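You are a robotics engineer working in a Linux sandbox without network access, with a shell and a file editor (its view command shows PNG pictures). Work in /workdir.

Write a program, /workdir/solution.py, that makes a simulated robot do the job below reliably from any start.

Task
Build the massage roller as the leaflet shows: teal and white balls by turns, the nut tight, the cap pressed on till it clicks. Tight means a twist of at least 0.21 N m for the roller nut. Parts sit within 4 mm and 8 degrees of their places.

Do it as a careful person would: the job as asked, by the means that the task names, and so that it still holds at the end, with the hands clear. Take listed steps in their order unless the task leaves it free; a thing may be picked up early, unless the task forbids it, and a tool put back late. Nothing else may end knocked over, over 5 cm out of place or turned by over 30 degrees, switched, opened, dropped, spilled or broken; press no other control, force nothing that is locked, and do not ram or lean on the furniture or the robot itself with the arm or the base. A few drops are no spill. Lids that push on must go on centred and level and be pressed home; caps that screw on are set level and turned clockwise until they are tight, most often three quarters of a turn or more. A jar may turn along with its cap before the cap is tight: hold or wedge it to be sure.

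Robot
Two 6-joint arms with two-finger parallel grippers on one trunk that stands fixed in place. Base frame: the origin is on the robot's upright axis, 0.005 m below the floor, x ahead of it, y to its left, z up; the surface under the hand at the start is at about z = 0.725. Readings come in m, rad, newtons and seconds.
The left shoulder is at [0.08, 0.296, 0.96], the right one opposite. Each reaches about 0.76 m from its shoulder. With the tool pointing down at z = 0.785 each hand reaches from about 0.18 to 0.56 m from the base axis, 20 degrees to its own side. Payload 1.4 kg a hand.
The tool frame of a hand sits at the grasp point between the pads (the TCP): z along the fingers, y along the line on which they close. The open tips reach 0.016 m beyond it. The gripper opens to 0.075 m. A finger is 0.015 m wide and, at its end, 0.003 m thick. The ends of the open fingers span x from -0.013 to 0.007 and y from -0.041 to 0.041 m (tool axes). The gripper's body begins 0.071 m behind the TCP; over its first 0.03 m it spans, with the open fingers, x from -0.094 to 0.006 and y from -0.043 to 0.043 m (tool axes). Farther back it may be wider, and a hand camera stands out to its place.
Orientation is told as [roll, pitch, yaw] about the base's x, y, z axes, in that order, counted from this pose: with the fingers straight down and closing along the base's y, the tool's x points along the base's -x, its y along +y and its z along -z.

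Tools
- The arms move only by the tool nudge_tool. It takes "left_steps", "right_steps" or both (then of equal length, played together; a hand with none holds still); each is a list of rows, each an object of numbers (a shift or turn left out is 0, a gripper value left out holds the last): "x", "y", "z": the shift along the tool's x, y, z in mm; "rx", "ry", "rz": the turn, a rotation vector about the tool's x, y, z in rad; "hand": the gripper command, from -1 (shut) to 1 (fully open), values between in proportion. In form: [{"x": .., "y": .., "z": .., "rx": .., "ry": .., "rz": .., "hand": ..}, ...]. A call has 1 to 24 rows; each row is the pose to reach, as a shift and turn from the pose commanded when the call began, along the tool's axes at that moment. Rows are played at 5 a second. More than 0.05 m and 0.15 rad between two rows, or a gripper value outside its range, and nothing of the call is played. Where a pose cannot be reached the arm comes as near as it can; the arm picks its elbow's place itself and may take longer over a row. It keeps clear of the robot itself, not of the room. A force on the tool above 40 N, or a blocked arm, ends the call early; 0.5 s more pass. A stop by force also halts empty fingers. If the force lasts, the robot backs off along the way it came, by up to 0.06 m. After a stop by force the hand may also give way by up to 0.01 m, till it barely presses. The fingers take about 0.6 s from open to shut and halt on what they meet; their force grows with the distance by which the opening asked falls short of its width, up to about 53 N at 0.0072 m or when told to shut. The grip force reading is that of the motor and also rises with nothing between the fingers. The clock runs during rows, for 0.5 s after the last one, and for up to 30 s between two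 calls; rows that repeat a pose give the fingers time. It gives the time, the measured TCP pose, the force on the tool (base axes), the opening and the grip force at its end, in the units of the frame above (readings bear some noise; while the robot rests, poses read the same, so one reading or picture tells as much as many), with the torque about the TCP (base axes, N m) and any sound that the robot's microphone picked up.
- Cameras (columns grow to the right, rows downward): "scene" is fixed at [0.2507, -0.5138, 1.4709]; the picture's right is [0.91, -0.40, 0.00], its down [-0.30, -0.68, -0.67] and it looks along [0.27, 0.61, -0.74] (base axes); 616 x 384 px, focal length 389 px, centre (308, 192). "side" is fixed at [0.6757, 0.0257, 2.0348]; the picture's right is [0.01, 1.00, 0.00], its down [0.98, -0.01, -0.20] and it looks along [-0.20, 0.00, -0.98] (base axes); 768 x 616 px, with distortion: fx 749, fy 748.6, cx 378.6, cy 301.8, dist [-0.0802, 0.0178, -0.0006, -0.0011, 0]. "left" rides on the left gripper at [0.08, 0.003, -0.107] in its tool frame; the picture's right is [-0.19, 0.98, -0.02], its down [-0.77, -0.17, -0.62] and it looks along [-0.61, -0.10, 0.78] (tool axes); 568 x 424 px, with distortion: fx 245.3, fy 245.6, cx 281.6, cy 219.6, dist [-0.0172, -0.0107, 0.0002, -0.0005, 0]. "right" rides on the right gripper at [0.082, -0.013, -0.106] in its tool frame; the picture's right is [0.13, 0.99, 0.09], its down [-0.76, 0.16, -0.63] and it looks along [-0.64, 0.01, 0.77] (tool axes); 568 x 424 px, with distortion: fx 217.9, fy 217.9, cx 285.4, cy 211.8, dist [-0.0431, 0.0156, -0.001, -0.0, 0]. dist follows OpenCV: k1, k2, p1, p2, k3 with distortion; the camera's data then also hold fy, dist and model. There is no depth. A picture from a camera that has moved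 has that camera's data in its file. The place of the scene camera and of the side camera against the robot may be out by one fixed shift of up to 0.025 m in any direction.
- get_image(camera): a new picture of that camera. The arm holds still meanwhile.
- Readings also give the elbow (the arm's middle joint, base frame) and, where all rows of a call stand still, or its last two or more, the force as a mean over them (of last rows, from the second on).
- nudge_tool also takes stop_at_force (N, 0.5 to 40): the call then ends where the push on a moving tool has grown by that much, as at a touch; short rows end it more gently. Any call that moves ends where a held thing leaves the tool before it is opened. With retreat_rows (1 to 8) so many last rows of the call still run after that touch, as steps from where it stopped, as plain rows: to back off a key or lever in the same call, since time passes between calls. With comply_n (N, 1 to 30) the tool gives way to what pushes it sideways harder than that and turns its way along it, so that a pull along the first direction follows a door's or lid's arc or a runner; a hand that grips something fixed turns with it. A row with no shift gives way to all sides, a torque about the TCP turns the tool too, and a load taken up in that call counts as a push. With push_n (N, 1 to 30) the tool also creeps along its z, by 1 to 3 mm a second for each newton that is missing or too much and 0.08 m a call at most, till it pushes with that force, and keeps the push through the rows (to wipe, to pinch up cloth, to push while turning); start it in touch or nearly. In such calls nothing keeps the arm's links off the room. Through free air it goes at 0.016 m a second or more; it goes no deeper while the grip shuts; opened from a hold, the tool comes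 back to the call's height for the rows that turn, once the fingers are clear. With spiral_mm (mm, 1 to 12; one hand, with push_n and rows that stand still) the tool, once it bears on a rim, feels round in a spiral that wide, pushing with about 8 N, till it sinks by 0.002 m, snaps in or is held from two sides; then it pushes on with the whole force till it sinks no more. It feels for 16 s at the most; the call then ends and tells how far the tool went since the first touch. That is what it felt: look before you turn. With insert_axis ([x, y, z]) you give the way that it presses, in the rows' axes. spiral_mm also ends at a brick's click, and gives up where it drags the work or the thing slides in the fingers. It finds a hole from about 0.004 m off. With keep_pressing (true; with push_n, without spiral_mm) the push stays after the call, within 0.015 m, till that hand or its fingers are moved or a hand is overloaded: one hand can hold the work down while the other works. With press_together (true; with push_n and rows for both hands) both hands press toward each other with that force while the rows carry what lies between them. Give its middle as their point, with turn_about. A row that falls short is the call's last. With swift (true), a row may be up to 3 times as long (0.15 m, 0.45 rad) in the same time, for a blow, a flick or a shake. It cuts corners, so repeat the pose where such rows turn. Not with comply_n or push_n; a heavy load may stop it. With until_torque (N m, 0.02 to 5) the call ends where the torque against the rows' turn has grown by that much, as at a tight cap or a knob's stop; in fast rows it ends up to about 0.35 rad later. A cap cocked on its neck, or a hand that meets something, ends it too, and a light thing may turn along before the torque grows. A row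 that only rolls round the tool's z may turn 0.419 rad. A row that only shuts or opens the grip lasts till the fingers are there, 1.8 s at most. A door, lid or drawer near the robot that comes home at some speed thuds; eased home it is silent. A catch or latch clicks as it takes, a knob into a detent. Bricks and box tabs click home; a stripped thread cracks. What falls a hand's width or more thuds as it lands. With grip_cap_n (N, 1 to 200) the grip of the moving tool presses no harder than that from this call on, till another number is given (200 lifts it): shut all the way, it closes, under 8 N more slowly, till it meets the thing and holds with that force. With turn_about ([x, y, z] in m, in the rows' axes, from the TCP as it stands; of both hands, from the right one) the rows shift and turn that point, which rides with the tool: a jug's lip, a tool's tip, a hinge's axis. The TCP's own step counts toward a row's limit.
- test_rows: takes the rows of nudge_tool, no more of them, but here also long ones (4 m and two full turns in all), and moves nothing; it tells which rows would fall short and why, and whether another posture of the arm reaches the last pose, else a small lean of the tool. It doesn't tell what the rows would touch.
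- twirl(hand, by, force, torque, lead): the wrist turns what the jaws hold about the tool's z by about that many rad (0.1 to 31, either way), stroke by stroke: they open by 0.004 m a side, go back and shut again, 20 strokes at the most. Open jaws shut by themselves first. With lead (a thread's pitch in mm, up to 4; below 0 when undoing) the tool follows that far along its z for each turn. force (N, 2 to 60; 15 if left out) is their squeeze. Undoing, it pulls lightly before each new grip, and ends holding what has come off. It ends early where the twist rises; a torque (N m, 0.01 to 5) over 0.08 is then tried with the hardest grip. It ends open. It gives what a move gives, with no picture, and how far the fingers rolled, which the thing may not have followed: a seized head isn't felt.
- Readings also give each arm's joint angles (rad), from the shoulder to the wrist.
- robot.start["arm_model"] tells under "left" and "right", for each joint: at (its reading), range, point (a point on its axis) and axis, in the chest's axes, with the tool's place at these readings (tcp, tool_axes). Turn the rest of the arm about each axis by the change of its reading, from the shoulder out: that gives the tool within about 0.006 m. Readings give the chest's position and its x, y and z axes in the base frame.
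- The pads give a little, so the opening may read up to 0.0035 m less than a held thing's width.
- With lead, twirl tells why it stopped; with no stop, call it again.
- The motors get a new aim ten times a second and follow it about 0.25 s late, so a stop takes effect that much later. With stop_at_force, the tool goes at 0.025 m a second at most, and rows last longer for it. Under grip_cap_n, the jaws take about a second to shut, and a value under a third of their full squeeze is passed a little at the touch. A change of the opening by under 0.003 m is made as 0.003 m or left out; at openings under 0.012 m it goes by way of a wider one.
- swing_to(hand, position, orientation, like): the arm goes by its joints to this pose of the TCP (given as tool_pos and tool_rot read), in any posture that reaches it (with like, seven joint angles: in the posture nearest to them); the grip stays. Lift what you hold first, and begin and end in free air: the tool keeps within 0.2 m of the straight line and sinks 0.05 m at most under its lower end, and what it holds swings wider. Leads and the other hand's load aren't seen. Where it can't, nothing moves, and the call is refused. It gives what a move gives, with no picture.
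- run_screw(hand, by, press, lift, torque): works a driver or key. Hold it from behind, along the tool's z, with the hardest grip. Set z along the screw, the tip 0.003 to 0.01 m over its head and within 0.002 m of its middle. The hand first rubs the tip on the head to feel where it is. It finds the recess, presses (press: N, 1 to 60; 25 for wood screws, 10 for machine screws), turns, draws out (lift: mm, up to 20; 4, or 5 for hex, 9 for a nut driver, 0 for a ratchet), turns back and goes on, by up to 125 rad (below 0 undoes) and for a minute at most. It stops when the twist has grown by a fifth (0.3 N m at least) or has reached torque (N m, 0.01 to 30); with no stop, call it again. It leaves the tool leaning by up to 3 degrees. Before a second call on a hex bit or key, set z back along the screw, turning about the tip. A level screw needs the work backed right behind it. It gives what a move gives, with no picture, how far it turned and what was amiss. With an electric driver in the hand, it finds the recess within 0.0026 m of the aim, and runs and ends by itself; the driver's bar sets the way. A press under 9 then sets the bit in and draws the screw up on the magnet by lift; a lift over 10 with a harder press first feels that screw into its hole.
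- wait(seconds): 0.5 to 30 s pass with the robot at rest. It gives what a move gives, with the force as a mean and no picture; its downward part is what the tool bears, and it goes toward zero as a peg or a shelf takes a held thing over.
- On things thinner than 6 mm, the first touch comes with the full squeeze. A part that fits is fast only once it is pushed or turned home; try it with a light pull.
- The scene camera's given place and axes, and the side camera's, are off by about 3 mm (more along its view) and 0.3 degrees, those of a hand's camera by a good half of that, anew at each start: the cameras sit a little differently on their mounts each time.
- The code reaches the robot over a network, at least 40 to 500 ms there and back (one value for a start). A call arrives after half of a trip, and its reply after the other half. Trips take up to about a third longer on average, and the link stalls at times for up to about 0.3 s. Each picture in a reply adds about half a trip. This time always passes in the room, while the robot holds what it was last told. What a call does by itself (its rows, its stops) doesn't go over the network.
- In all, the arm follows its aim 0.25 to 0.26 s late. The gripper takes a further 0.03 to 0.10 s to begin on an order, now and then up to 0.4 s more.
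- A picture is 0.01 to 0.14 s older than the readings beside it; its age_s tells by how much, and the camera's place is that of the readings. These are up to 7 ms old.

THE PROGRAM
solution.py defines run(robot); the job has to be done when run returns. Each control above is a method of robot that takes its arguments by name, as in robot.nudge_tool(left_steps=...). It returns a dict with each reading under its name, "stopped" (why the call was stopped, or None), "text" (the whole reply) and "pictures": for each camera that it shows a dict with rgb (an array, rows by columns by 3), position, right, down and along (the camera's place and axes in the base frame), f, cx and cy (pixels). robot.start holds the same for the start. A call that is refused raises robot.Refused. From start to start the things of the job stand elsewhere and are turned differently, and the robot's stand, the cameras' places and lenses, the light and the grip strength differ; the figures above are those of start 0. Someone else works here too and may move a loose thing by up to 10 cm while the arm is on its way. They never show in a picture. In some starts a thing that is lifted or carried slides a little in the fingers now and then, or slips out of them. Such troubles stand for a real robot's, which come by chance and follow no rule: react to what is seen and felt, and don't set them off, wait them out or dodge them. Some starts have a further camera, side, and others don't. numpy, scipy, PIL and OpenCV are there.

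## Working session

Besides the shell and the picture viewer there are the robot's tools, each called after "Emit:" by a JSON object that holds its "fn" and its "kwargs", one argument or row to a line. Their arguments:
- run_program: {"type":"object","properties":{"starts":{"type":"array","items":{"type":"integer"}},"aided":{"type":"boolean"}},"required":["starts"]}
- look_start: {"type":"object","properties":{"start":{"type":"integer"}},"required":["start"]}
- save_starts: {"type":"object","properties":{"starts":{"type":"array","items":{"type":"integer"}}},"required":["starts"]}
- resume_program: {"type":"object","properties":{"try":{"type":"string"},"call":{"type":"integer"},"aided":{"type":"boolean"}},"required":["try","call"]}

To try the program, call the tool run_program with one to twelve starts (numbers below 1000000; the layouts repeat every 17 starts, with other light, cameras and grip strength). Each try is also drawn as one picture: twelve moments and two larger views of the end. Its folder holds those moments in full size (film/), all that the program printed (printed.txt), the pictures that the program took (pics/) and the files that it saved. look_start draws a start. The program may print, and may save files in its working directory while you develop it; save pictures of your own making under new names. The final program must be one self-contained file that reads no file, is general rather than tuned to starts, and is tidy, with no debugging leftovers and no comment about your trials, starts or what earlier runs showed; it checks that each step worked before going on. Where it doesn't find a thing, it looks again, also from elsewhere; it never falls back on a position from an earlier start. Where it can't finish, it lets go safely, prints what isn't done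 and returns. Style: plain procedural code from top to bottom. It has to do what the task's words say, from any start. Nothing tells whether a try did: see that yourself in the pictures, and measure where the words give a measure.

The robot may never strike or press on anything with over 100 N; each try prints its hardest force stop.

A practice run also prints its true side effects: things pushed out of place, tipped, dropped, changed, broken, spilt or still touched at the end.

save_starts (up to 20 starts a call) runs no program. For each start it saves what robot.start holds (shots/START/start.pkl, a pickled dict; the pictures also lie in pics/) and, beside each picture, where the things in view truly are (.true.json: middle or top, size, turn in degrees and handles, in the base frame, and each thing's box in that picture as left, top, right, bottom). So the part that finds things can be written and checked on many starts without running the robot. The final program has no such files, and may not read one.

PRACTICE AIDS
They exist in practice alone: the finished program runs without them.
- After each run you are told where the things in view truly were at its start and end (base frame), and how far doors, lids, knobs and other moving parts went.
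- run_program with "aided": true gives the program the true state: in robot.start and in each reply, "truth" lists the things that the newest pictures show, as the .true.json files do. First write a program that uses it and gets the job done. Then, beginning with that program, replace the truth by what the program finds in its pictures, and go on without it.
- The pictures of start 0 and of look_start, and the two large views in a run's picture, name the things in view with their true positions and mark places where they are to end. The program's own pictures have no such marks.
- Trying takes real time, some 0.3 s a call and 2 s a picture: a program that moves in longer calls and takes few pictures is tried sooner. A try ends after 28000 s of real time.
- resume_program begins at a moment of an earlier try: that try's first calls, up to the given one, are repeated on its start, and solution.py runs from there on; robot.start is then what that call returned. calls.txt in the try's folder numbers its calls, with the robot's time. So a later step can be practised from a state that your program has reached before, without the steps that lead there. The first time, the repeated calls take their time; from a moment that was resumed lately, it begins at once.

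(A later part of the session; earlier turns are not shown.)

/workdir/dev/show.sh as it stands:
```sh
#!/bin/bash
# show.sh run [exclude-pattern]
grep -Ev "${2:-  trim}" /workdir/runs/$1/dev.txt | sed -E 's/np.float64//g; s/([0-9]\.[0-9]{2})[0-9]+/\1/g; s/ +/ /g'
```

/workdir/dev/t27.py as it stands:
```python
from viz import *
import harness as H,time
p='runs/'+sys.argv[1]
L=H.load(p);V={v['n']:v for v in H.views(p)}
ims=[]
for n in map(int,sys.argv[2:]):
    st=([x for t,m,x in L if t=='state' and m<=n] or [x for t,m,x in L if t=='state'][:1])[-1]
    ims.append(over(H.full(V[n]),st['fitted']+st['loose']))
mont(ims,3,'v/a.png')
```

Emit:
{"fn": "run_program", "kwargs": {
  "starts": [1,2,4,9,5,10,12,16]
}}

```text
start 1: the program ran to its end; ended at 1889 s after 1140 calls; force stops 0; side effects: none; picture: runs/023_start1/film.png
truly, at the start (base frame, m): steel rod middle [0.654, 0.15, 0.772], turned -66.0 degrees; steel rod middle [0.647, 0.129, 0.772], turned -80.0 degrees; steel rod middle [0.64, 0.074, 0.772], turned 142.0 degrees; steel rod middle [0.627, 0.031, 0.772], turned 78.0 degrees; massage ball middle [0.538, 0.16, 0.732], turned -144.0 degrees; massage ball middle [0.482, 0.061, 0.732], turned -163.0 degrees; massage ball middle [0.445, 0.114, 0.732], turned -29.0 degrees; massage ball middle [0.501, -0.235, 0.732], turned -28.0 degrees; massage ball middle [0.419, 0.182, 0.732], turned -46.0 degrees; massage ball middle [0.469, -0.266, 0.732], turned -153.0 degrees; massage ball middle [0.338, -0.309, 0.724], turned 124.0 degrees; massage ball middle [0.433, -0.155, 0.732], turned 150.0 degrees; massage ball middle [0.507, -0.141, 0.732], turned 36.0 degrees; massage ball middle [0.319, -0.2, 0.724], turned 14.0 degrees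; massage ball middle [0.416, -0.043, 0.732], turned -64.0 degrees; massage ball middle [0.49, 0.113, 0.732], turned -45.0 degrees
truly, at the end (base frame, m): steel rod middle [0.57, -0.036, 0.784], turned -101.0 degrees; steel rod middle [0.568, -0.077, 0.784], turned -81.0 degrees; steel rod middle [0.529, -0.034, 0.784], turned 124.0 degrees; steel rod middle [0.527, -0.075, 0.784], turned 68.0 degrees; massage ball middle [0.529, -0.034, 0.76], turned -162.0 degrees; massage ball middle [0.57, -0.036, 0.76], turned -153.0 degrees; massage ball middle [0.57, -0.035, 0.787], turned -23.0 degrees; massage ball middle [0.57, -0.036, 0.814], turned 51.0 degrees; massage ball middle [0.527, -0.075, 0.76], turned -26.0 degrees; massage ball middle [0.568, -0.077, 0.814], turned 162.0 degrees; massage ball middle [0.527, -0.075, 0.814], turned -99.0 degrees; massage ball middle [0.568, -0.077, 0.76], turned 149.0 degrees; massage ball middle [0.529, -0.034, 0.814], turned -21.0 degrees; massage ball middle [0.529, -0.033, 0.787], turned 21.0 degrees; massage ball middle [0.527, -0.075, 0.787], turned -56.0 degrees; massage ball middle [0.568, -0.077, 0.787], turned -64.0 degrees
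The massage roller is built.

start 2: the program ran to its end; ended at 2239 s after 1171 calls; force stops 0; side effects: none; picture: runs/023_start2/film.png
truly, at the start (base frame, m): steel rod middle [0.648, 0.196, 0.781], turned -68.0 degrees; steel rod middle [0.656, 0.14, 0.781], turned 9.0 degrees; steel rod middle [0.634, 0.107, 0.781], turned 69.0 degrees; steel rod middle [0.632, 0.073, 0.781], turned -96.0 degrees; massage ball middle [0.371, -0.196, 0.741], turned 139.0 degrees; massage ball middle [0.456, -0.294, 0.733], turned 6.0 degrees; massage ball middle [0.519, 0.17, 0.741], turned -95.0 degrees; massage ball middle [0.478, -0.173, 0.741], turned -19.0 degrees; massage ball middle [0.414, 0.202, 0.741], turned -160.0 degrees; massage ball middle [0.489, -0.096, 0.741], turned 36.0 degrees; massage ball middle [0.35, -0.284, 0.733], turned -40.0 degrees; massage ball middle [0.446, 0.238, 0.741], turned 132.0 degrees; massage ball middle [0.421, -0.132, 0.741], turned -26.0 degrees; massage ball middle [0.499, 0.223, 0.741], turned -112.0 degrees; massage ball middle [0.395, 0.102, 0.741], turned -162.0 degrees; massage ball middle [0.554, 0.085, 0.741], turned 134.0 degrees
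truly, at the end (base frame, m): steel rod middle [0.523, 0.009, 0.793], turned -95.0 degrees; steel rod middle [0.519, -0.032, 0.793], turned 9.0 degrees; steel rod middle [0.563, 0.005, 0.793], turned 22.0 degrees; steel rod middle [0.56, -0.036, 0.793], turned -48.0 degrees; massage ball middle [0.522, 0.009, 0.769], turned 153.0 degrees; massage ball middle [0.518, -0.031, 0.823], turned 89.0 degrees; massage ball middle [0.56, -0.036, 0.823], turned 161.0 degrees; massage ball middle [0.564, 0.005, 0.769], turned -6.0 degrees; massage ball middle [0.518, -0.031, 0.769], turned -164.0 degrees; massage ball middle [0.564, 0.005, 0.796], turned 99.0 degrees; massage ball middle [0.563, 0.005, 0.823], turned 87.0 degrees; massage ball middle [0.523, 0.009, 0.823], turned 154.0 degrees; massage ball middle [0.56, -0.036, 0.769], turned -18.0 degrees; massage ball middle [0.56, -0.036, 0.796], turned -146.0 degrees; massage ball middle [0.518, -0.031, 0.796], turned -144.0 degrees; massage ball middle [0.522, 0.01, 0.796], turned 97.0 degrees
The massage roller is built.

start 4: the program ran to its end; ended at 3095 s after 1480 calls; force stops 0; side effects: none; picture: runs/023_start4/film.png
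truly, at the start (base frame, m): steel rod middle [0.641, 0.116, 0.772], turned 61.0 degrees; steel rod middle [0.651, 0.084, 0.772], turned -62.0 degrees; steel rod middle [0.672, 0.026, 0.772], turned 153.0 degrees; steel rod middle [0.646, -0.037, 0.772], turned -82.0 degrees; massage ball middle [0.55, 0.14, 0.733], turned 111.0 degrees; massage ball middle [0.475, -0.387, 0.725], turned 23.0 degrees; massage ball middle [0.508, 0.085, 0.733], turned 82.0 degrees; massage ball middle [0.414, 0.046, 0.733], turned 10.0 degrees; massage ball middle [0.521, 0.02, 0.733], turned 37.0 degrees; massage ball middle [0.484, -0.239, 0.733], turned 167.0 degrees; massage ball middle [0.33, -0.303, 0.725], turned 73.0 degrees; massage ball middle [0.422, -0.279, 0.733], turned -8.0 degrees; massage ball middle [0.43, 0.087, 0.733], turned -34.0 degrees; massage ball middle [0.442, 0.137, 0.733], turned 33.0 degrees; massage ball middle [0.516, -0.193, 0.733], turned -105.0 degrees; massage ball middle [0.345, -0.243, 0.725], turned 132.0 degrees
truly, at the end (base frame, m): steel rod middle [0.573, -0.086, 0.784], turned 6.0 degrees; steel rod middle [0.57, -0.127, 0.784], turned -53.0 degrees; steel rod middle [0.53, -0.124, 0.784], turned 165.0 degrees; steel rod middle [0.533, -0.084, 0.784], turned -102.0 degrees; massage ball middle [0.532, -0.083, 0.761], turned 131.0 degrees; massage ball middle [0.571, -0.127, 0.788], turned 7.0 degrees; massage ball middle [0.532, -0.084, 0.815], turned 92.0 degrees; massage ball middle [0.53, -0.124, 0.761], turned -1.0 degrees; massage ball middle [0.573, -0.086, 0.761], turned 24.0 degrees; massage ball middle [0.53, -0.124, 0.788], turned 121.0 degrees; massage ball middle [0.573, -0.087, 0.815], turned 16.0 degrees; massage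 ball middle [0.571, -0.127, 0.815], turned -99.0 degrees; massage ball middle [0.571, -0.127, 0.761], turned -177.0 degrees; massage ball middle [0.53, -0.124, 0.815], turned -28.0 degrees; massage ball middle [0.573, -0.087, 0.788], turned -117.0 degrees; massage ball middle [0.532, -0.083, 0.788], turned 152.0 degrees
The massage roller is built.

start 9: the program ran to its end; ended at 1864 s after 1093 calls; force stops 0; side effects: none; picture: runs/023_start9/film.png
truly, at the start (base frame, m): steel rod middle [0.585, 0.347, 0.775], turned 52.0 degrees; steel rod middle [0.569, 0.331, 0.775], turned 80.0 degrees; steel rod middle [0.59, 0.266, 0.775], turned -71.0 degrees; steel rod middle [0.579, 0.224, 0.775], turned 108.0 degrees; massage ball middle [0.462, 0.364, 0.735], turned 173.0 degrees; massage ball middle [0.559, -0.15, 0.727], turned -178.0 degrees; massage ball middle [0.451, 0.294, 0.735], turned -125.0 degrees; massage ball middle [0.359, 0.366, 0.735], turned -45.0 degrees; massage ball middle [0.447, 0.252, 0.735], turned 6.0 degrees; massage ball middle [0.467, 0.004, 0.735], turned 9.0 degrees; massage ball middle [0.365, -0.17, 0.727], turned 30.0 degrees; massage ball middle [0.493, -0.046, 0.735], turned 40.0 degrees; massage ball middle [0.364, 0.225, 0.735], turned 143.0 degrees; massage ball middle [0.35, -0.104, 0.727], turned -162.0 degrees; massage ball middle [0.297, 0.135, 0.728], turned -163.0 degrees; massage ball middle [0.321, -0.018, 0.727], turned -37.0 degrees
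truly, at the end (base frame, m): steel rod middle [0.535, 0.116, 0.787], turned 97.0 degrees; steel rod middle [0.532, 0.157, 0.787], turned -6.0 degrees; steel rod middle [0.491, 0.154, 0.787], turned -109.0 degrees; steel rod middle [0.494, 0.113, 0.787], turned 99.0 degrees; massage ball middle [0.532, 0.157, 0.79], turned -165.0 degrees; massage ball middle [0.494, 0.112, 0.817], turned -74.0 degrees; massage ball middle [0.491, 0.153, 0.817], turned 135.0 degrees; massage ball middle [0.535, 0.116, 0.79], turned -39.0 degrees; massage ball middle [0.532, 0.157, 0.817], turned 115.0 degrees; massage ball middle [0.535, 0.116, 0.817], turned 47.0 degrees; massage ball middle [0.532, 0.157, 0.763], turned -18.0 degrees; massage ball middle [0.535, 0.116, 0.763], turned 33.0 degrees; massage ball middle [0.494, 0.113, 0.79], turned 150.0 degrees; massage ball middle [0.491, 0.154, 0.79], turned 180.0 degrees; massage ball middle [0.491, 0.154, 0.763], turned 114.0 degrees; massage ball middle [0.494, 0.113, 0.763], turned -17.0 degrees
The massage roller is built.

start 5: the program ran to its end; ended at 2062 s after 964 calls; force stops 0; side effects: none; picture: runs/023_start5/film.png
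truly, at the start (base frame, m): steel rod middle [0.561, 0.125, 0.782], turned -85.0 degrees; steel rod middle [0.529, 0.107, 0.782], turned -25.0 degrees; steel rod middle [0.537, 0.055, 0.782], turned 143.0 degrees; steel rod middle [0.566, -0.006, 0.782], turned -125.0 degrees; massage ball middle [0.433, 0.216, 0.734], turned -171.0 degrees; massage ball middle [0.376, -0.392, 0.734], turned -33.0 degrees; massage ball middle [0.436, 0.03, 0.742], turned 48.0 degrees; massage ball middle [0.41, 0.104, 0.742], turned 154.0 degrees; massage ball middle [0.328, -0.236, 0.742], turned -34.0 degrees; massage ball middle [0.325, -0.053, 0.742], turned -10.0 degrees; massage ball middle [0.238, -0.219, 0.734], turned 86.0 degrees; massage ball middle [0.23, 0.185, 0.734], turned 2.0 degrees; massage ball middle [0.39, -0.215, 0.742], turned 62.0 degrees; massage ball middle [0.324, 0.063, 0.742], turned -8.0 degrees; massage ball middle [0.405, -0.262, 0.742], turned 133.0 degrees; massage ball middle [0.258, -0.14, 0.734], turned 172.0 degrees
truly, at the end (base frame, m): steel rod middle [0.479, -0.099, 0.794], turned -78.0 degrees; steel rod middle [0.478, -0.057, 0.794], turned -52.0 degrees; steel rod middle [0.437, -0.058, 0.794], turned 118.0 degrees; steel rod middle [0.438, -0.099, 0.794], turned -124.0 degrees; massage ball middle [0.436, -0.058, 0.824], turned 47.0 degrees; massage ball middle [0.371, -0.39, 0.734], turned -29.0 degrees; massage ball middle [0.478, -0.098, 0.77], turned 15.0 degrees; massage ball middle [0.477, -0.057, 0.77], turned 135.0 degrees; massage ball middle [0.438, -0.099, 0.824], turned 57.0 degrees; massage ball middle [0.437, -0.058, 0.77], turned 1.0 degrees; massage ball middle [0.479, -0.099, 0.797], turned 116.0 degrees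; massage ball middle [0.23, 0.185, 0.734], turned 2.0 degrees; massage ball middle [0.438, -0.099, 0.797], turned 14.0 degrees; massage ball middle [0.438, -0.099, 0.77], turned -26.0 degrees; massage ball middle [0.478, -0.057, 0.797], turned 117.0 degrees; massage ball middle [0.436, -0.058, 0.797], turned -170.0 degrees
Not done: layer 3 of the balls, the disc, the washer, the nut, the cap.

start 10: the program ran to its end; ended at 2391 s after 1115 calls; force stops 0; side effects: none; picture: runs/023_start10/film.png
truly, at the start (base frame, m): steel rod middle [0.547, 0.199, 0.773], turned 172.0 degrees; steel rod middle [0.549, 0.166, 0.773], turned -118.0 degrees; steel rod middle [0.563, 0.103, 0.773], turned -108.0 degrees; steel rod middle [0.573, 0.055, 0.773], turned -122.0 degrees; massage ball middle [0.401, 0.233, 0.734], turned -31.0 degrees; massage ball middle [0.391, -0.221, 0.734], turned 152.0 degrees; massage ball middle [0.368, -0.183, 0.734], turned -163.0 degrees; massage ball middle [0.405, 0.163, 0.734], turned 113.0 degrees; massage ball middle [0.315, 0.192, 0.734], turned 61.0 degrees; massage ball middle [0.4, 0.104, 0.734], turned -142.0 degrees; massage ball middle [0.249, -0.204, 0.726], turned -87.0 degrees; massage ball middle [0.389, -0.134, 0.734], turned 98.0 degrees; massage ball middle [0.267, 0.147, 0.726], turned 101.0 degrees; massage ball middle [0.252, -0.116, 0.726], turned -94.0 degrees; massage ball middle [0.359, -0.101, 0.734], turned -95.0 degrees; massage ball middle [0.304, 0.027, 0.734], turned -98.0 degrees
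truly, at the end (base frame, m): steel rod middle [0.481, 0.003, 0.785], turned 129.0 degrees; steel rod middle [0.479, -0.037, 0.785], turned -111.0 degrees; steel rod middle [0.44, 0.006, 0.785], turned -129.0 degrees; steel rod middle [0.438, -0.035, 0.785], turned -133.0 degrees; massage ball middle [0.441, 0.006, 0.816], turned -62.0 degrees; massage ball middle [0.481, 0.004, 0.816], turned -107.0 degrees; massage ball middle [0.438, -0.035, 0.789], turned -105.0 degrees; massage ball middle [0.439, -0.035, 0.816], turned 157.0 degrees; massage ball middle [0.438, -0.035, 0.762], turned 42.0 degrees; massage ball middle [0.479, -0.037, 0.762], turned -165.0 degrees; massage ball middle [0.48, -0.037, 0.789], turned -69.0 degrees; massage ball middle [0.481, 0.003, 0.789], turned 59.0 degrees; massage ball middle [0.441, 0.006, 0.762], turned 63.0 degrees; massage ball middle [0.44, 0.006, 0.789], turned -75.0 degrees; massage ball middle [0.48, -0.037, 0.816], turned -166.0 degrees; massage ball middle [0.481, 0.003, 0.762], turned -110.0 degrees
The massage roller is built.

start 12: the program ran to its end; ended at 1106 s after 526 calls; force stops 0; side effects: none; picture: runs/023_start12/film.png
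truly, at the start (base frame, m): steel rod middle [0.628, 0.267, 0.78], turned -167.0 degrees; steel rod middle [0.618, 0.24, 0.78], turned -48.0 degrees; steel rod middle [0.614, 0.174, 0.78], turned 178.0 degrees; steel rod middle [0.617, 0.137, 0.78], turned 113.0 degrees; massage ball middle [0.515, 0.326, 0.733], turned -65.0 degrees; massage ball middle [0.474, -0.229, 0.732], turned -161.0 degrees; massage ball middle [0.466, 0.21, 0.74], turned 67.0 degrees; massage ball middle [0.464, -0.123, 0.74], turned 166.0 degrees; massage ball middle [0.401, 0.29, 0.74], turned 97.0 degrees; massage ball middle [0.361, -0.041, 0.74], turned 42.0 degrees; massage ball middle [0.319, -0.207, 0.732], turned -157.0 degrees; massage ball middle [0.442, -0.014, 0.74], turned -133.0 degrees; massage ball middle [0.462, 0.165, 0.74], turned -99.0 degrees; massage ball middle [0.304, -0.057, 0.732], turned -51.0 degrees; massage ball middle [0.38, 0.161, 0.74], turned -11.0 degrees; massage ball middle [0.41, 0.229, 0.74], turned 17.0 degrees
truly, at the end (base frame, m): steel rod middle [0.544, 0.033, 0.792], turned -122.0 degrees; steel rod middle [0.547, 0.074, 0.792], turned -93.0 degrees; steel rod middle [0.506, 0.076, 0.792], turned 150.0 degrees; steel rod middle [0.503, 0.036, 0.792], turned 105.0 degrees; massage ball middle [0.515, 0.326, 0.733], turned -65.0 degrees; massage ball middle [0.474, -0.229, 0.732], turned -161.0 degrees; massage ball middle [0.466, 0.21, 0.74], turned 67.0 degrees; massage ball middle [0.464, -0.123, 0.74], turned 166.0 degrees; massage ball middle [0.401, 0.29, 0.74], turned 97.0 degrees; massage ball middle [0.505, 0.076, 0.768], turned 43.0 degrees; massage ball middle [0.319, -0.207, 0.732], turned -157.0 degrees; massage ball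 middle [0.442, -0.014, 0.74], turned -133.0 degrees; massage ball middle [0.462, 0.165, 0.74], turned -99.0 degrees; massage ball middle [0.304, -0.057, 0.732], turned -51.0 degrees; massage ball middle [0.38, 0.161, 0.74], turned -11.0 degrees; massage ball middle [0.41, 0.229, 0.74], turned 17.0 degrees
Not done: layer 1 of the balls, layer 2 of the balls, layer 3 of the balls, the disc, the washer, the nut, the cap.

start 16: the program ran to its end; ended at 2186 s after 1028 calls; force stops 0; side effects: none; picture: runs/023_start16/film.png
truly, at the start (base frame, m): steel rod middle [0.562, 0.361, 0.775], turned -94.0 degrees; steel rod middle [0.541, 0.334, 0.775], turned -48.0 degrees; steel rod middle [0.575, 0.269, 0.775], turned -114.0 degrees; steel rod middle [0.576, 0.227, 0.775], turned 131.0 degrees; massage ball middle [0.419, 0.354, 0.735], turned -56.0 degrees; massage ball middle [0.438, -0.148, 0.728], turned -168.0 degrees; massage ball middle [0.407, 0.289, 0.735], turned 88.0 degrees; massage ball middle [0.413, -0.028, 0.735], turned 137.0 degrees; massage ball middle [0.373, 0.091, 0.735], turned 110.0 degrees; massage ball middle [0.388, 0.222, 0.735], turned -106.0 degrees; massage ball middle [0.34, 0.3, 0.735], turned -53.0 degrees; massage ball middle [0.291, 0.344, 0.735], turned -134.0 degrees; massage ball middle [0.321, 0.187, 0.735], turned 97.0 degrees; massage ball middle [0.322, -0.079, 0.735], turned 35.0 degrees; massage ball middle [0.373, -0.045, 0.735], turned -42.0 degrees; massage ball middle [0.262, -0.001, 0.727], turned -51.0 degrees
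truly, at the end (base frame, m): steel rod middle [0.491, 0.11, 0.787], turned -60.0 degrees; steel rod middle [0.488, 0.151, 0.787], turned -87.0 degrees; steel rod middle [0.45, 0.107, 0.787], turned -132.0 degrees; steel rod middle [0.447, 0.148, 0.787], turned 96.0 degrees; massage ball middle [0.447, 0.147, 0.817], turned -109.0 degrees; massage ball middle [0.451, 0.107, 0.817], turned 167.0 degrees; massage ball middle [0.488, 0.151, 0.79], turned 141.0 degrees; massage ball middle [0.491, 0.11, 0.79], turned 147.0 degrees; massage ball middle [0.45, 0.107, 0.763], turned 148.0 degrees; massage ball middle [0.491, 0.11, 0.763], turned -150.0 degrees; massage ball middle [0.488, 0.15, 0.817], turned 66.0 degrees; massage ball middle [0.491, 0.11, 0.817], turned -153.0 degrees; massage ball middle [0.45, 0.107, 0.79], turned 83.0 degrees; massage ball middle [0.488, 0.151, 0.763], turned 97.0 degrees; massage ball middle [0.447, 0.147, 0.763], turned -84.0 degrees; massage ball middle [0.447, 0.147, 0.79], turned -45.0 degrees
The massage roller is built.
```

```bash
cd /workdir && cat > dev/brief.sh <<'E'
#!/bin/bash
# brief.sh run : mishaps with their context
cd /workdir; for r in "$@"; do echo "== $r feel $(grep -c FEEL runs/$r/dev.txt) retry $(grep -c RETRY runs/$r/dev.txt) slid $(grep -c SLID runs/$r/dev.txt) mishap $(grep -c MISHAP runs/$r/dev.txt) twist $(grep -c TWIST runs/$r/dev.txt) oncap $(grep -c 'ON CAP' runs/$r/dev.txt) $(grep MARK runs/$r/dev.txt | tail -1)"
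dev/show.sh $r '\]   |MARK|NUT|trimmed|SURVEY' | sed -E 's/array//g; s/[()]//g; s/ ,/,/g' | awk '/PLAN/{if(f)printf "%s",b; b="";f=0} {b=b $0 "\n"} /MISHAP|RETRY|SLID|TWIST|NOT DOWN|ON CAP|REFUSED/{f=1} /REPLY/&&!/heard: snap/{f=1} END{if(f)printf "%s",b}' | cut -c1-170; done
E
chmod +x dev/brief.sh; dev/brief.sh 023_start5 023_start12 | head -130
```

```text
== 023_start5 feel 4 retry 2 slid 2 mishap 8 twist 0 oncap 0 [922 1954] MARK part cpu 297
[80 184] PLAN 'left', 'rod', [110.3, 69.87, 53.31], 1.0, [-20.7, -20.7, 66. ], [ 1.2, -0.63, -0.63, 5., 1.48]
[83 192] pick 50 0.53 [-2.6 2.5 -0.56] 83 True
[85 196] pick 28 0.46 [ 0.23 -0.36 0.11] 95 True
[87 199] pick 0 0.49 [-0.12 -0.26 0.09] 87 True
[88 201] gap 6.7 [0.63 1.08 1.11]
[93 213] SLID 0.51 0.43 [-2.85 0.28 3.95 0. -0.05 -0. ]
[108 231] entered [ 0.19 0.37 -5.62]
[115 240] SITS rod 0.59 [ 0.16 0.18 -1.17]
[236 468] PLAN 'right', 'white ball', [-129.72, 144.45, 14.79], 1.0, [-20.7, -20.7, 42.1], [ 0.6, 1.1, 0.79, 30., 2.46]
[238 481] pick 50 0.76 [-0.41 -0.83 -0.09] 193 True
[240 484] pick 28 0.68 [-0.11 -0.13 -0.02] 155 False
[244 490] pick 0 0.40 [-0.47 -0.52 -0.14] 113 False
[245 492] gap 27.79 [ 0.45 -0.47 -0.24]
[265 526] FEEL 1.2, 3 [-18.18 -21.22 119.31]
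[266 530] FEEL 3, 5 [-17.2 -18.78 119.37]
[268 536] RETRY [-15.27 -18.95 119.46] [-20.57 -20.67 118.83]
[279 547] entered [-1.75 -1.83 -6.08]
[284 557] SITS white ball 0.53 [ 0.67 0.31 -0.12]
[369 717] PLAN 'left', 'white ball', [-201.7, -56.91, 6.54], 1.0, [-20.7, 20.7, 69.4], [ 0.45, -1.1, -0.79, 12., 1.94]
[372 732] pick 50 0.67 [-0.3 1.02 -0.08] 146 False
[374 734] pick 28 0.55 [-0.06 0.31 -0.03] 103 False
[376 738] pick 0 0.62 [ 0.93 -1.73 0.25] 66 False
[377 740] gap 29.1 [-0.94 -1.15 2.94]
[382 750] SLID 0.65 0.57 [ 0.62 0.34 -1.81 -0. 0.04 0. ]
[396 766] entered [-1.69 0.65 -8.88]
[403 778] SITS white ball 0.77 [-0.1 -0.42 0.07]
[481 932] PLAN 'right', 'teal ball', [ -56.88, -182.66, 14.85], 1.0, [20.7, 20.7, 69.4], [ 0.45, 1.1, 0.79, 48., 2.97]
[483 937] pick 50 0.75 [-0.35 -0.61 -0.05] 288 True
[485 940] pick 28 0.71 [ 0.17 -0.02 0. ] 238 True
[489 946] pick 0 0.59 [ 0.11 -0.37 -0.04] 190 True
[490 949] gap 27.3 [ 2.51 -0.68 -0.68]
[517 994] FEEL 1.2, 3 [ 22.73 21.51 118.29]
[518 998] FEEL 3, 5 [ 26.35 23.16 118.48]
[520 1004] RETRY [ 27.47 23.44 118.33] [ 20.81 19.8 119.07]
[532 1017] entered [-1.05 -1.14 -6.18]
[538 1025] SITS teal ball 0.76 [-0.02 0.4 0.7 ]
[617 1179] PLAN 'right', 'white ball', [ -89.36, -312.44, 6.77], 0.02, [20.7, 20.7, 96.7], [ 0.6, -2.2, 0.79, 24., 2.79]
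[620 1188] pick 50 0.49 [-0.56 -0.3 -0.01] 245 True
[622 1190] pick 28 0.50 [0.05 0.08 0. ] 209 True
[625 1195] pick 0 0.46 [0.02 0.02 0. ] 270 True
[626 1197] gap 0.0 [-35.08 2.57 21.92]
[628 1202] MISHAP
[658 1267] PLAN 'right', 'white ball', [ -89.45, -312.73, 6.39], 0.02, [20.7, 20.7, 96.7], [ 0.6, -2.2, 0.79, 24., 2.8 ]
[661 1299] pick 50 0.49 [-0.39 -0.05 -0. ] 254 True
[663 1302] pick 28 0.45 [-0.04 0.37 0. ] 208 True
[666 1307] pick 0 0.51 [ 0.02 -0.17 -0. ] 266 True
[667 1308] gap 0.0 [-35.3 4.45 23.04]
[669 1314] MISHAP
[701 1382] PLAN 'right', 'white ball', [ -89.6, -312.6, 6.96], 0.12, [20.7, 20.7, 96.7], [ 0.6, -2.04, 0.79, 24., 2.69]
[704 1416] pick 50 0.54 [-0.31 -0.13 -0. ] 204 True
[706 1419] pick 28 0.55 [-0.01 0.09 0. ] 151 True
[710 1426] pick 0 0.50 [0.02 0.09 0. ] 167 True
[711 1427] gap 0.0 [-20.93 -0.29 17.9 ]
[713 1432] MISHAP
[745 1497] PLAN 'right', 'white ball', [ -99.22, -306.42, 6.66], 0.05, [20.7, 20.7, 96.7], [ 0.6, -2.2, 0.79, 24., 2.75]
[748 1530] pick 50 0.49 [-0.15 -0.17 -0. ] 246 True
[750 1533] pick 28 0.52 [-0.09 0.08 -0. ] 185 True
[755 1541] pick 0 0.51 [ 0.06 -0.34 -0. ] 272 True
[756 1543] gap 0.0 [-38.73 3.4 22.65]
[758 1548] MISHAP
[790 1613] PLAN 'right', 'white ball', [ -99.19, -306.5, 6.86], 0.05, [20.7, 20.7, 96.7], [ 0.6, -2.2, 0.79, 24., 2.75]
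[793 1646] pick 50 0.49 [-0.26 -0.14 -0. ] 251 True
[795 1649] pick 28 0.49 [-0.11 -0.03 -0. ] 187 True
[799 1655] pick 0 0.52 [ 0.08 -0.23 -0. ] 285 True
[800 1657] gap 0.0 [-39.55 2.87 22.97]
[802 1662] MISHAP
[834 1730] PLAN 'right', 'white ball', [ -99.16, -306.36, 6.63], 0.05, [20.7, 20.7, 96.7], [ 0.6, -2.2, 0.79, 24., 2.75]
[837 1757] pick 50 0.49 [-0.18 -0.26 -0. ] 249 True
[839 1760] pick 28 0.48 [-0.18 0.04 -0. ] 178 True
[843 1766] pick 0 0.47 [ 0.15 -0.14 0. ] 270 True
[844 1768] gap 0.0 [-35.53 2.99 22.65]
[846 1774] MISHAP
[878 1842] PLAN 'right', 'white ball', [ -99.23, -306.45, 6.72], 0.01, [20.7, 20.7, 96.7], [ 0.6, -2.36, 0.79, 24., 2.96]
[881 1871] pick 50 0.52 [-0.35 -0.25 -0.01] 263 True
[883 1873] pick 28 0.49 [0.03 0. 0. ] 233 True
[887 1880] pick 0 0.49 [ 0.21 -0.09 0. ] 409 True
[888 1882] gap 0.0 [-50.02 9.76 25.48]
[890 1887] MISHAP
[922 1954] PLAN 'right', 'white ball', [ -99.34, -306.64, 6.69], 0.18, [20.7, 20.7, 96.7], [ 0.6, -2.2, 0.79, 24., 2.5 ]
[925 1984] pick 50 0.54 [-0.12 0. -0. ] 226 True
[927 1987] pick 28 0.54 [-0.08 -0.03 -0. ] 169 True
[929 1990] pick 0 0.50 [0.01 0.07 0. ] 147 True
[930 1992] gap 23.2 [-16.81 -2.76 14.29]
[932 1998] MISHAP
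== 023_start12 feel 4 retry 2 slid 0 mishap 8 twist 0 oncap 0 [492 1023] MARK part cpu 261
[153 278] PLAN 'left', 'rod', [ 89.91, 218.47, 53.25], 1.0, [ 20.7, -20.7, 66. ], [1.05, 0., 0.79, 5., 3.38]
[155 283] pick 50 0.72 [-0.6 -0.11 -0.08] 80 True
[157 285] pick 28 0.71 [-1.1 0.12 -0.2 ] 59 True
[160 290] pick 0 0.65 [0.12 0.12 0.04] 71 True
[161 291] gap 6.89 [ 0.72 -0.36 0.24]
[174 308] FEEL 1.2, 3 [ 20.43 -19.17 25.92]
[177 314] FEEL 3, 5 [ 25.6 -16.5 25.72]
[181 322] RETRY [ 28.02 -12.17 25.42] [ 20.55 -20.51 28.18]
[198 337] entered [-0.16 0.42 -5.86]
[206 346] SITS rod 0.64 [-1.06 -0.07 -1.21]
[208 352] PLAN 'left', 'teal ball', [-158.59, -104.81, 14.35], 1.0, [-20.7, 20.7, 42.1], [ 0.6, -0.94, -0.79, 30., 2.45]
[210 366] pick 50 0.76 [-0.3 0.73 -0.07] 156 True
[212 368] pick 28 0.71 [-0.02 0.21 -0.02] 127 False
[214 371] pick 0 0.72 [-0.22 -0.5 0.06] 82 False
[215 372] gap 28.7 [-0.07 1.02 -0.54]
[233 397] FEEL 1.2, 3 [-16.95 19.11 118.17]
[234 402] FEEL 3, 5 [-16.66 17.32 118.36]
[237 408] RETRY [-14.53 15.11 117.84] [-19.46 19.5 119.1 ]
[251 421] entered [-2.18 0.91 -6.51]
[256 429] SITS teal ball 0.66 [-0.67 0.37 1.2 ]
[260 440] PLAN 'right', 'white ball', [-214.86, -125.13, 5.65], 1.0, [-20.7, -20.7, 42.1], [ 0.6, 0., 0.79, 30., 2.68]
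[261 449] REPLY nudge_tool right hand out of reach, approached as far as the arm can: row 17 row 17: the arm would meet the robot's body; short by 0.00 m and 0.0 rad
[263 451] MISHAP
[292 504] PLAN 'right', 'white ball', [-214.74, -124.95, 5.77], 1.0, [-20.7, -20.7, 42.1], [ 0.6, 0., 0.79, 30., 2.62]
[293 535] REPLY nudge_tool right hand out of reach, approached as far as the arm can: row 13 row 13: the arm would meet the robot's body; short by 0.01 m and 0.03 rad
[295 536] MISHAP
[326 591] PLAN 'right', 'white ball', [-214.72, -125.04, 5.62], 1.0, [-20.7, -20.7, 42.1], [ 0.6, 0., 0.79, 30., 2.68]
[327 620] REPLY nudge_tool right hand out of reach, approached as far as the arm can: row 13 row 13: the arm would meet the robot's body; short by 0.01 m and 0.05 rad
[329 622] MISHAP
[358 674] PLAN 'right', 'white ball', [-214.74, -125.07, 5.6 ], 1.0, [-20.7, -20.7, 42.1], [ 0.6, 0., 0.79, 30., 2.69]
[359 706] REPLY nudge_tool right hand out of reach, approached as far as the arm can: row 13 row 13: the arm would meet the robot's body; short by 0.01 m and 0.05 rad
[361 707] MISHAP
[390 759] PLAN 'right', 'white ball', [-214.79, -124.94, 5.51], 1.0, [-20.7, -20.7, 42.1], [ 0.6, 0., 0.79, 30., 2.68]
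[391 789] REPLY nudge_tool right hand out of reach, approached as far as the arm can: row 13 row 13: the arm would meet the robot's body; short by 0.01 m and 0.03 rad
[393 791] MISHAP
[424 846] PLAN 'right', 'white ball', [-214.81, -124.93, 5.96], 1.0, [-20.7, -20.7, 42.1], [ 0.6, 0., 0.79, 30., 2.62]
[425 877] REPLY nudge_tool right hand out of reach, approached as far as the arm can: row 13 row 13: the arm would meet the robot's body; short by 0.01 m and 0.03 rad
[427 878] MISHAP
[458 936] PLAN 'right', 'white ball', [-214.8, -125.02, 5.83], 1.0, [-20.7, -20.7, 42.1], [ 0.6, 0., 0.79, 30., 2.62]
[459 967] REPLY nudge_tool right hand out of reach, approached as far as the arm can: row 13 row 13: the arm would meet the robot's body; short by 0.01 m and 0.05 rad
[461 968] MISHAP
[492 1023] PLAN 'right', 'white ball', [-214.89, -125.05, 5.73], 1.0, [-20.7, -20.7, 42.1], [ 0.6, 0., 0.79, 30., 2.62]
[493 1052] REPLY nudge_tool right hand out of reach, approached as far as the arm can: row 13 row 13: the arm would meet the robot's body; short by 0.01 m and 0.05 rad
[495 1053] MISHAP
```

```bash
cd /workdir && dev/brief.sh 023_start1 023_start2 023_start4 023_start9 023_start10 023_start16 | grep -Ev '\] pick (28|50) 0\.[4-9]' | cut -c1-140 | head -170
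```

```text
== 023_start1 feel 4 retry 0 slid 5 mishap 0 twist 0 oncap 1 [1066 1769] MARK part cpu 126
[277 502] PLAN 'right', 'white ball', [-71.1, 113.06, 14.36], 1.0, [20.7, 20.7, 42.1], [ 0.6, 0.16, 0.79, 78., 4.02]
[284 517] pick 0 0.63 [-0.56 0.34 -0.09] 94 False
[285 519] gap 28.5 [ 1.22 0.37 -1.73]
[290 531] SLID 0.74 0.67 [-1.9 0.09 2.11 -0. -0.02 0. ]
[303 544] entered [-0.9 -1.77 -7.34]
[308 549] SITS white ball 0.65 [-0.54 0.21 0.23]
[313 563] PLAN 'left', 'teal ball', [-110.07, -105.1, 14.35], 1.0, [ 20.7, -20.7, 42.1], [ 0.75, -0.79, -0.79, 78., 4.16]
[321 579] pick 0 0.60 [-0.13 -0.01 -0.03] 74 False
[322 580] gap 27.40 [ 2.4 -0.84 0.74]
[327 592] SLID 0.64 0.57 [-0.65 0.33 0.79 -0. 0.16 0. ]
[339 606] entered [-0.75 2.55 -9.98]
[344 612] SITS teal ball 0.83 [ 0.68 -0.23 0.25]
[428 756] PLAN 'right', 'teal ball', [-110.05, 165.16, 14.23], 1.0, [20.7, 20.7, 69.4], [ 0.6, 0.63, 0.79, 48., 3.11]
[435 769] pick 0 0.68 [ 0.66 -0.87 0. ] 110 False
[436 771] gap 27.7 [ 2.73 0.25 -1.57]
[441 782] SLID 0.74 0.62 [-2.16 0.01 1.39 -0. -0.01 0. ]
[462 804] entered [ -2.17 -1.68 -10.29]
[469 812] SITS teal ball 0.82 [-0.34 0.96 0.05]
[571 989] PLAN 'right', 'teal ball', [ -68.8, -213.72, 14.51], 1.0, [ 20.7, -20.7, 96.7], [ 0.75, 0.16, -0.63, 24., 4.34]
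[578 1000] pick 0 0.66 [-1.07 -0.31 -0.33] 91 False
[579 1002] gap 27.0 [0.78 1.63 0.07]
[583 1010] SLID 0.62 0.55 [-0.29 0.27 -0.26 -0. 0.13 0. ]
[597 1024] entered [-1.62 -2. -7.7 ]
[602 1030] SITS teal ball 0.81 [ 0.06 0.77 -0.48]
[1066 1769] PLAN 'right', 'cap', [ -25.43, -283.08, 0.35], 1.0, [ 0., 0., 165.3], [0.6, 0., 0.31, 5., 3.58]
[1073 1780] pick 0 0.62 [1.45 0.39 0.24] 62 False
[1074 1782] gap 15.6 [-0.87 -0.18 1.73]
[1080 1796] SLID 0.60 0.46 [-0.7 0.13 -0.49 0. -0.1 -0. ]
[1098 1813] entered [ 0.31 0.43 -6.4 ]
[1120 1850] SITS cap 0.75 [ 0.24 0.09 -0.41]
[1132 1874] ON CAP right 0.6 True [ 0.48 -0.52 0.83]
[1136 1879] REPLY nudge_tool heard: snap
== 023_start2 feel 2 retry 1 slid 3 mishap 1 twist 0 oncap 0 [1104 2119] MARK part cpu 139
[73 178] PLAN 'left', 'rod', [100.01, 163.19, 53.66], 1.0, [-20.7, -20.7, 66. ], [ 1.05, -0.31, -0.47, 5., 1.49]
[79 191] pick 0 0.61 [-0.04 0.1 -0.02] 89 True
[80 193] gap 6.6 [1.29 1.18 0.83]
[93 219] FEEL 1.2, 3 [-20.54 -19.83 26.19]
[94 224] FEEL 3, 5 [-20.81 -20.62 25.74]
[98 232] RETRY [-16.98 -22.08 24.93] [-21.05 -20.75 28.43]
[115 251] entered [ 1.46 -0.44 -5.32]
[121 260] SITS rod 0.59 [ 0.02 0.22 -1.01]
[199 412] PLAN 'left', 'teal ball', [-152.57, -197.9, 14.65], 1.0, [-20.7, 20.7, 42.1], [ 0.6, -0.94, -0.79, 30., 2.32]
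[206 432] pick 0 0.60 [-0.18 0.22 -0.05] 77 False
[207 434] gap 27.09 [1.69 1.52 0.76]
[212 446] SLID 0.61 0.53 [-1.92 -0.15 0.5 -0. -0.06 0. ]
[226 462] entered [-2.71 0.51 -9.19]
[233 474] SITS teal ball 0.77 [-0.18 0.79 0.52]
[315 639] PLAN 'left', 'teal ball', [-108.96, -130.26, 15.17], 1.0, [ 20.7, -20.7, 42.1], [ 0.6, -1.1, -0.79, 78., 3.68]
[324 657] pick 0 0.56 [-0.14 1.05 -0.2 ] 111 False
[325 660] gap 29.0 [ 0.96 0.07 -0.71]
[330 671] SLID 0.61 0.46 [ 0.26 -0.69 -0.72 -0. 0.22 0. ]
[353 703] entered [-2.78 0.68 -9.06]
[363 717] SITS teal ball 0.77 [-0.19 -0.42 0.79]
[478 941] PLAN 'right', 'teal ball', [-44.38, -87.65, 14.89], 1.0, [20.7, 20.7, 69.4], [ 0.6, 0.94, 0.79, 48., 3.2 ]
[480 947] pick 50 0.11 [-0.78 1.94 0.11] 247 False
[481 950] MISHAP
[1104 2119] PLAN 'right', 'cap', [ 16.41, -291.78, 0.72], 1.0, [ 0., 0., 165.3], [ 0.6, -1.26, 0.47, 5., 3.79]
[1116 2142] pick 0 0.44 [-0.22 0.42 -0.08] 99 False
[1117 2144] gap 15.8 [-0.31 -1.43 0.7 ]
[1123 2159] SLID 0.49 0.40 [-0.42 -0.02 -0.29 0. -0.1 -0. ]
[1144 2186] entered [-0.69 -0.42 -6.2 ]
[1162 2219] REPLY nudge_tool heard: snap
[1167 2226] SITS cap 0.71 [-0.18 -0.08 -0.35]
== 023_start4 feel 44 retry 19 slid 7 mishap 1 twist 0 oncap 0 [1353 2840] MARK part cpu 132
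[117 286] PLAN 'left', 'rod', [ 75.62, 225.13, 53.5 ], 1.0, [20.7, 20.7, 66. ], [ 1.2, -0.16, -0.94, 5., 1.87]
[123 300] pick 0 0.44 [-0.2 -0.8 0.06] 68 True
[124 302] gap 6.6 [-6.51 1.5 -1.7 ]
[130 318] SLID 0.59 0.47 [ 4.85 0.81 -5.24 -0. 0. 0.01]
[140 332] entered [ 0.17 -1.06 -6.35]
[146 343] SITS rod 0.53 [-0.04 -0.82 -0.76]
[192 450] PLAN 'left', 'teal ball', [-16.9, 243.64, 15.05], 1.0, [-20.7, 20.7, 42.1], [ 0.6, -0.16, -0.79, 30., 2.35]
[200 472] pick 0 0.46 [-0.73 0.93 -0.17] 95 False
[201 475] gap 28.1 [3.19 5.2 3.12]
[206 486] SLID 0.68 0.59 [-3.48 -0.34 2.2 -0. 0.15 0. ]
[218 506] FEEL 1.2, 3 [-16.38 16.37 117.79]
[219 510] FEEL 3, 5 [-16.15 14.87 117.63]
[222 518] RETRY [-15.54 13.37 117.56] [-20.15 19.93 119.19]
[238 542] FEEL 1.2, 3 [-17.6 17.39 118.37]
[240 549] FEEL 3, 5 [-15.47 16.14 118.29]
[243 556] RETRY [-12.76 13.08 117.48] [-20.55 20.02 118.95]
[269 598] FEEL 1.2, 3 [-18.76 18. 118.52]
[272 603] entered [ 0.44 -0.34 -7.3 ]
[277 614] SITS teal ball 0.81 [-0.12 0.08 0.09]
[313 703] PLAN 'right', 'white ball', [-37.57, 121.73, 15.08], 1.0, [20.7, 20.7, 42.1], [ 0.45, 0.94, 0.79, 78., 3.51]
[322 725] pick 0 0.61 [ 0.36 -0.24 0. ] 134 False
[323 728] gap 28.1 [1.1 0.48 2.08]
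[339 757] SLID 0.55 0.46 [ 0.84 -0.11 -0.96 -0. -0.02 0. ]
[339 757] entered [-2.07 -1.68 -7.29]
[344 765] SITS white ball 0.52 [-0.9 -0.05 0.55]
[551 1199] PLAN 'left', 'teal ball', [-55.19, 186.53, 15.06], 1.0, [-20.7, 20.7, 96.7], [ 0.6, -0.94, -0.79, 18., 2.32]
[557 1213] pick 0 0.43 [-0.87 1.12 -0.28] 211 False
[558 1216] gap 29.0 [3.4 0.33 0.62]
[563 1227] SLID 0.70 0.44 [-3.39 -0.55 1.63 -0. 0.17 0. ]
[573 1244] FEEL 1.2, 3 [-17.71 15.23 118.16]
[574 1248] FEEL 3, 5 [-16.78 14.65 118.31]
[577 1256] RETRY [-15.44 13.22 117.75] [-20.2 20.18 119.25]
[598 1288] FEEL 1.2, 3 [-17.99 16.59 118.17]
[600 1295] FEEL 3, 5 [-15.59 15.81 118.18]
[603 1302] RETRY [-13.44 13.6 117.33] [-20.07 19.74 119.21]
[617 1323] FEEL 1.2, 3 [-17.56 16.21 118.72]
[619 1329] FEEL 3, 5 [-16.03 14.74 118.37]
[622 1337] RETRY [-13.91 13.22 117.78] [-20.1 20.27 119.15]
[638 1362] FEEL 1.2, 3 [-16.45 17.03 118.63]
[640 1368] FEEL 3, 5 [-15.29 16.09 118.14]
[643 1376] RETRY [-14.06 13.67 117.64] [-20.45 20.54 119.07]
[658 1398] FEEL 1.2, 3 [-17.46 16.73 118.39]
[660 1404] FEEL 3, 5 [-15.73 15.77 118.22]
[663 1412] RETRY [-13.24 13.43 117.65] [-20.1 20.06 119.03]
[678 1432] entered [-0.7 1.27 -6.45]
[688 1448] SITS teal ball 0.81 [-0.52 -0.65 -0.14]
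[693 1463] PLAN 'right', 'white ball', [-207.73, -213.29, 5.93], 1.0, [20.7, 20.7, 96.7], [ 0.45, 1.57, 0.79, 24., 2.66]
[701 1480] pick 0 0.69 [-0.56 1.13 0.14] 142 False
[702 1483] gap 28.1 [0.05 1.83 3.62]
[717 1516] FEEL 1.2, 3 [ 21.29 19.41 114.69]
[720 1524] FEEL 3, 5 [ 25.45 21.14 114.5 ]
[727 1538] RETRY [ 27.69 21.95 114.33] [ 20.54 19.71 119. ]
[740 1557] FEEL 1.2, 3 [ 20.5 20.93 115.43]
[743 1565] FEEL 3, 5 [ 24.12 21.77 115.03]
[747 1575] RETRY [ 25.23 22.3 115. ] [ 20.92 19.97 119. ]
[750 1578] SLID 0.57 0.48 [ 1.65 -0.14 -2.38 -0. -0.02 0. ]
[764 1598] entered [-1.92 0.28 -5.6 ]
[770 1607] SITS white ball 0.58 [-0.24 -0.9 0.42]
[1187 2492] PLAN 'right', 'cap', [ 8.51, -260.6, 4.15], 0.86, [ 0., 0., 165.3], [ 0.6, -1.73, 0.79, 5., 3.59]
[1194 2507] pick 0 0.37 [ 0.2 -0.01 -0. ] 124 True
[1195 2509] gap 15.5 [ 1.59 -0.84 1.74]
[1201 2527] SLID 0.42 0.29 [-0.79 -0.62 -0.35 0. -0.14 -0. ]
[1208 2537] SLID 0.53 0.41 [-1.1 0.29 1.77 0. -0.07 -0. ]
[1221 2561] FEEL 1.2, 3 [ 0.46 -1.74 168.11]
[1222 2566] FEEL 3, 5 [ 0.41 -1.78 168.15]
[1224 2572] RETRY [ -0.09 -1.32 167.78] [ -0.35 -0.65 166.45]
[1240 2597] FEEL 1.2, 3 [ -0.03 -0.58 168.39]
[1241 2602] FEEL 3, 5 [ -0.12 -0.6 168.39]
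[1243 2608] RETRY [ -0.01 -0.72 168.21] [ 0.06 -0.73 166.52]
[1254 2626] FEEL 1.2, 3 [ -0.33 -0.41 166.84]
[1256 2632] FEEL 3, 5 [ -0.37 -0.71 166.69]
[1258 2638] RETRY [ 0.04 -1.69 166.7 ] [ -0.16 -0.32 166.6 ]
[1267 2651] FEEL 1.2, 3 [ 0.47 -0.81 167.25]
[1268 2656] FEEL 3, 5 [ 0.53 -1.15 166.94]
[1270 2662] RETRY [ 0.44 -1.74 166.6 ] [ -0.01 -0.57 166.49]
[1282 2679] FEEL 1.2, 3 [ 0.42 -0.41 168.56]
[1283 2684] FEEL 3, 5 [ 0.8 -1.5 168.3]
[1286 2692] RETRY [ 0.33 -1.33 167.78] [ 0.12 -0.46 166.4 ]
[1308 2727] FEEL 1.2, 3 [ 0.22 0.8 168.02]
[1309 2731] FEEL 3, 5 [ 0.41 0.29 167.99]
[1311 2738] RETRY [ 0.45 -0.21 167.83] [ 0.17 -0.48 166.45]
[1312 2740] MISHAP
[1313 2746] SET DOWN [ -0.01 0.01 1. -131.75 54.75 8.12]
[1353 2840] PLAN 'right', 'cap', [-130.02, 59.04, 8.38], 1.0, [ 0., 0., 165.3], [0.45, 0.79, 0.63, 5., 3.23]
[1359 2862] pick 0 0.57 [-0.05 0.61 0.05] 135 True
[1360 2864] gap 15.5 [ 2.14 -0.4 -0.56]
[1376 2900] FEEL 1.2, 3 [ 1.28 -0.75 166.93]
[1377 2904] FEEL 3, 5 [ 2.74 -0.24 167.24]
[1380 2912] RETRY [ 3.41 1.69 166.42] [ 1.81 0.07 166.45]
[1396 2937] FEEL 1.2, 3 [ 0.98 0.5 166.51]
[1397 2942] FEEL 3, 5 [ 2.04 0.65 166.58]
[1400 2949] RETRY [ 3.04 1.65 165.91] [ 1.6 0.04 166.45]
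[1427 2994] FEEL 1.2, 3 [ 1.57 0.74 166.1 ]
[1428 2998] FEEL 3, 5 [ 2.6 1.63 166.43]
[1430 3005] RETRY [ 4.06 2. 166.08] [ 1.19 -0.66 166.2 ]
[1450 3036] FEEL 1.2, 3 [ 2.84 2.13 166.44]
[1452 3042] FEEL 3, 5 [ 4.42 2.23 166.23]
[1455 3050] RETRY [ 6.53 4.12 165.79] [ 1.72 -0.01 166.44]
[1466 3063] entered [-2.12 -0.69 -6.17]
[1471 3072] REPLY nudge_tool heard: snap
[1476 3080] SITS cap 0.71 [-1.63 -0.56 -0.44]
== 023_start9 feel 1 retry 0 slid 2 mishap 1 twist 0 oncap 0 [1045 1781] MARK part cpu 140
[118 233] PLAN 'left', 'rod', [ 72.43, 191.35, 53.36], 1.0, [20.7, 20.7, 66. ], [ 1.05, 0.63, -0.94, 5., 3.17]
[124 245] pick 0 0.66 [ 1.28 -1.6 0.1 ] 42 True
[125 246] gap 6.6 [ 0.44 -0.96 0.65]
```

```bash
cd /workdir && python3 dev/t27.py 023_start5 620 625 710
```

```text
(no output)
```

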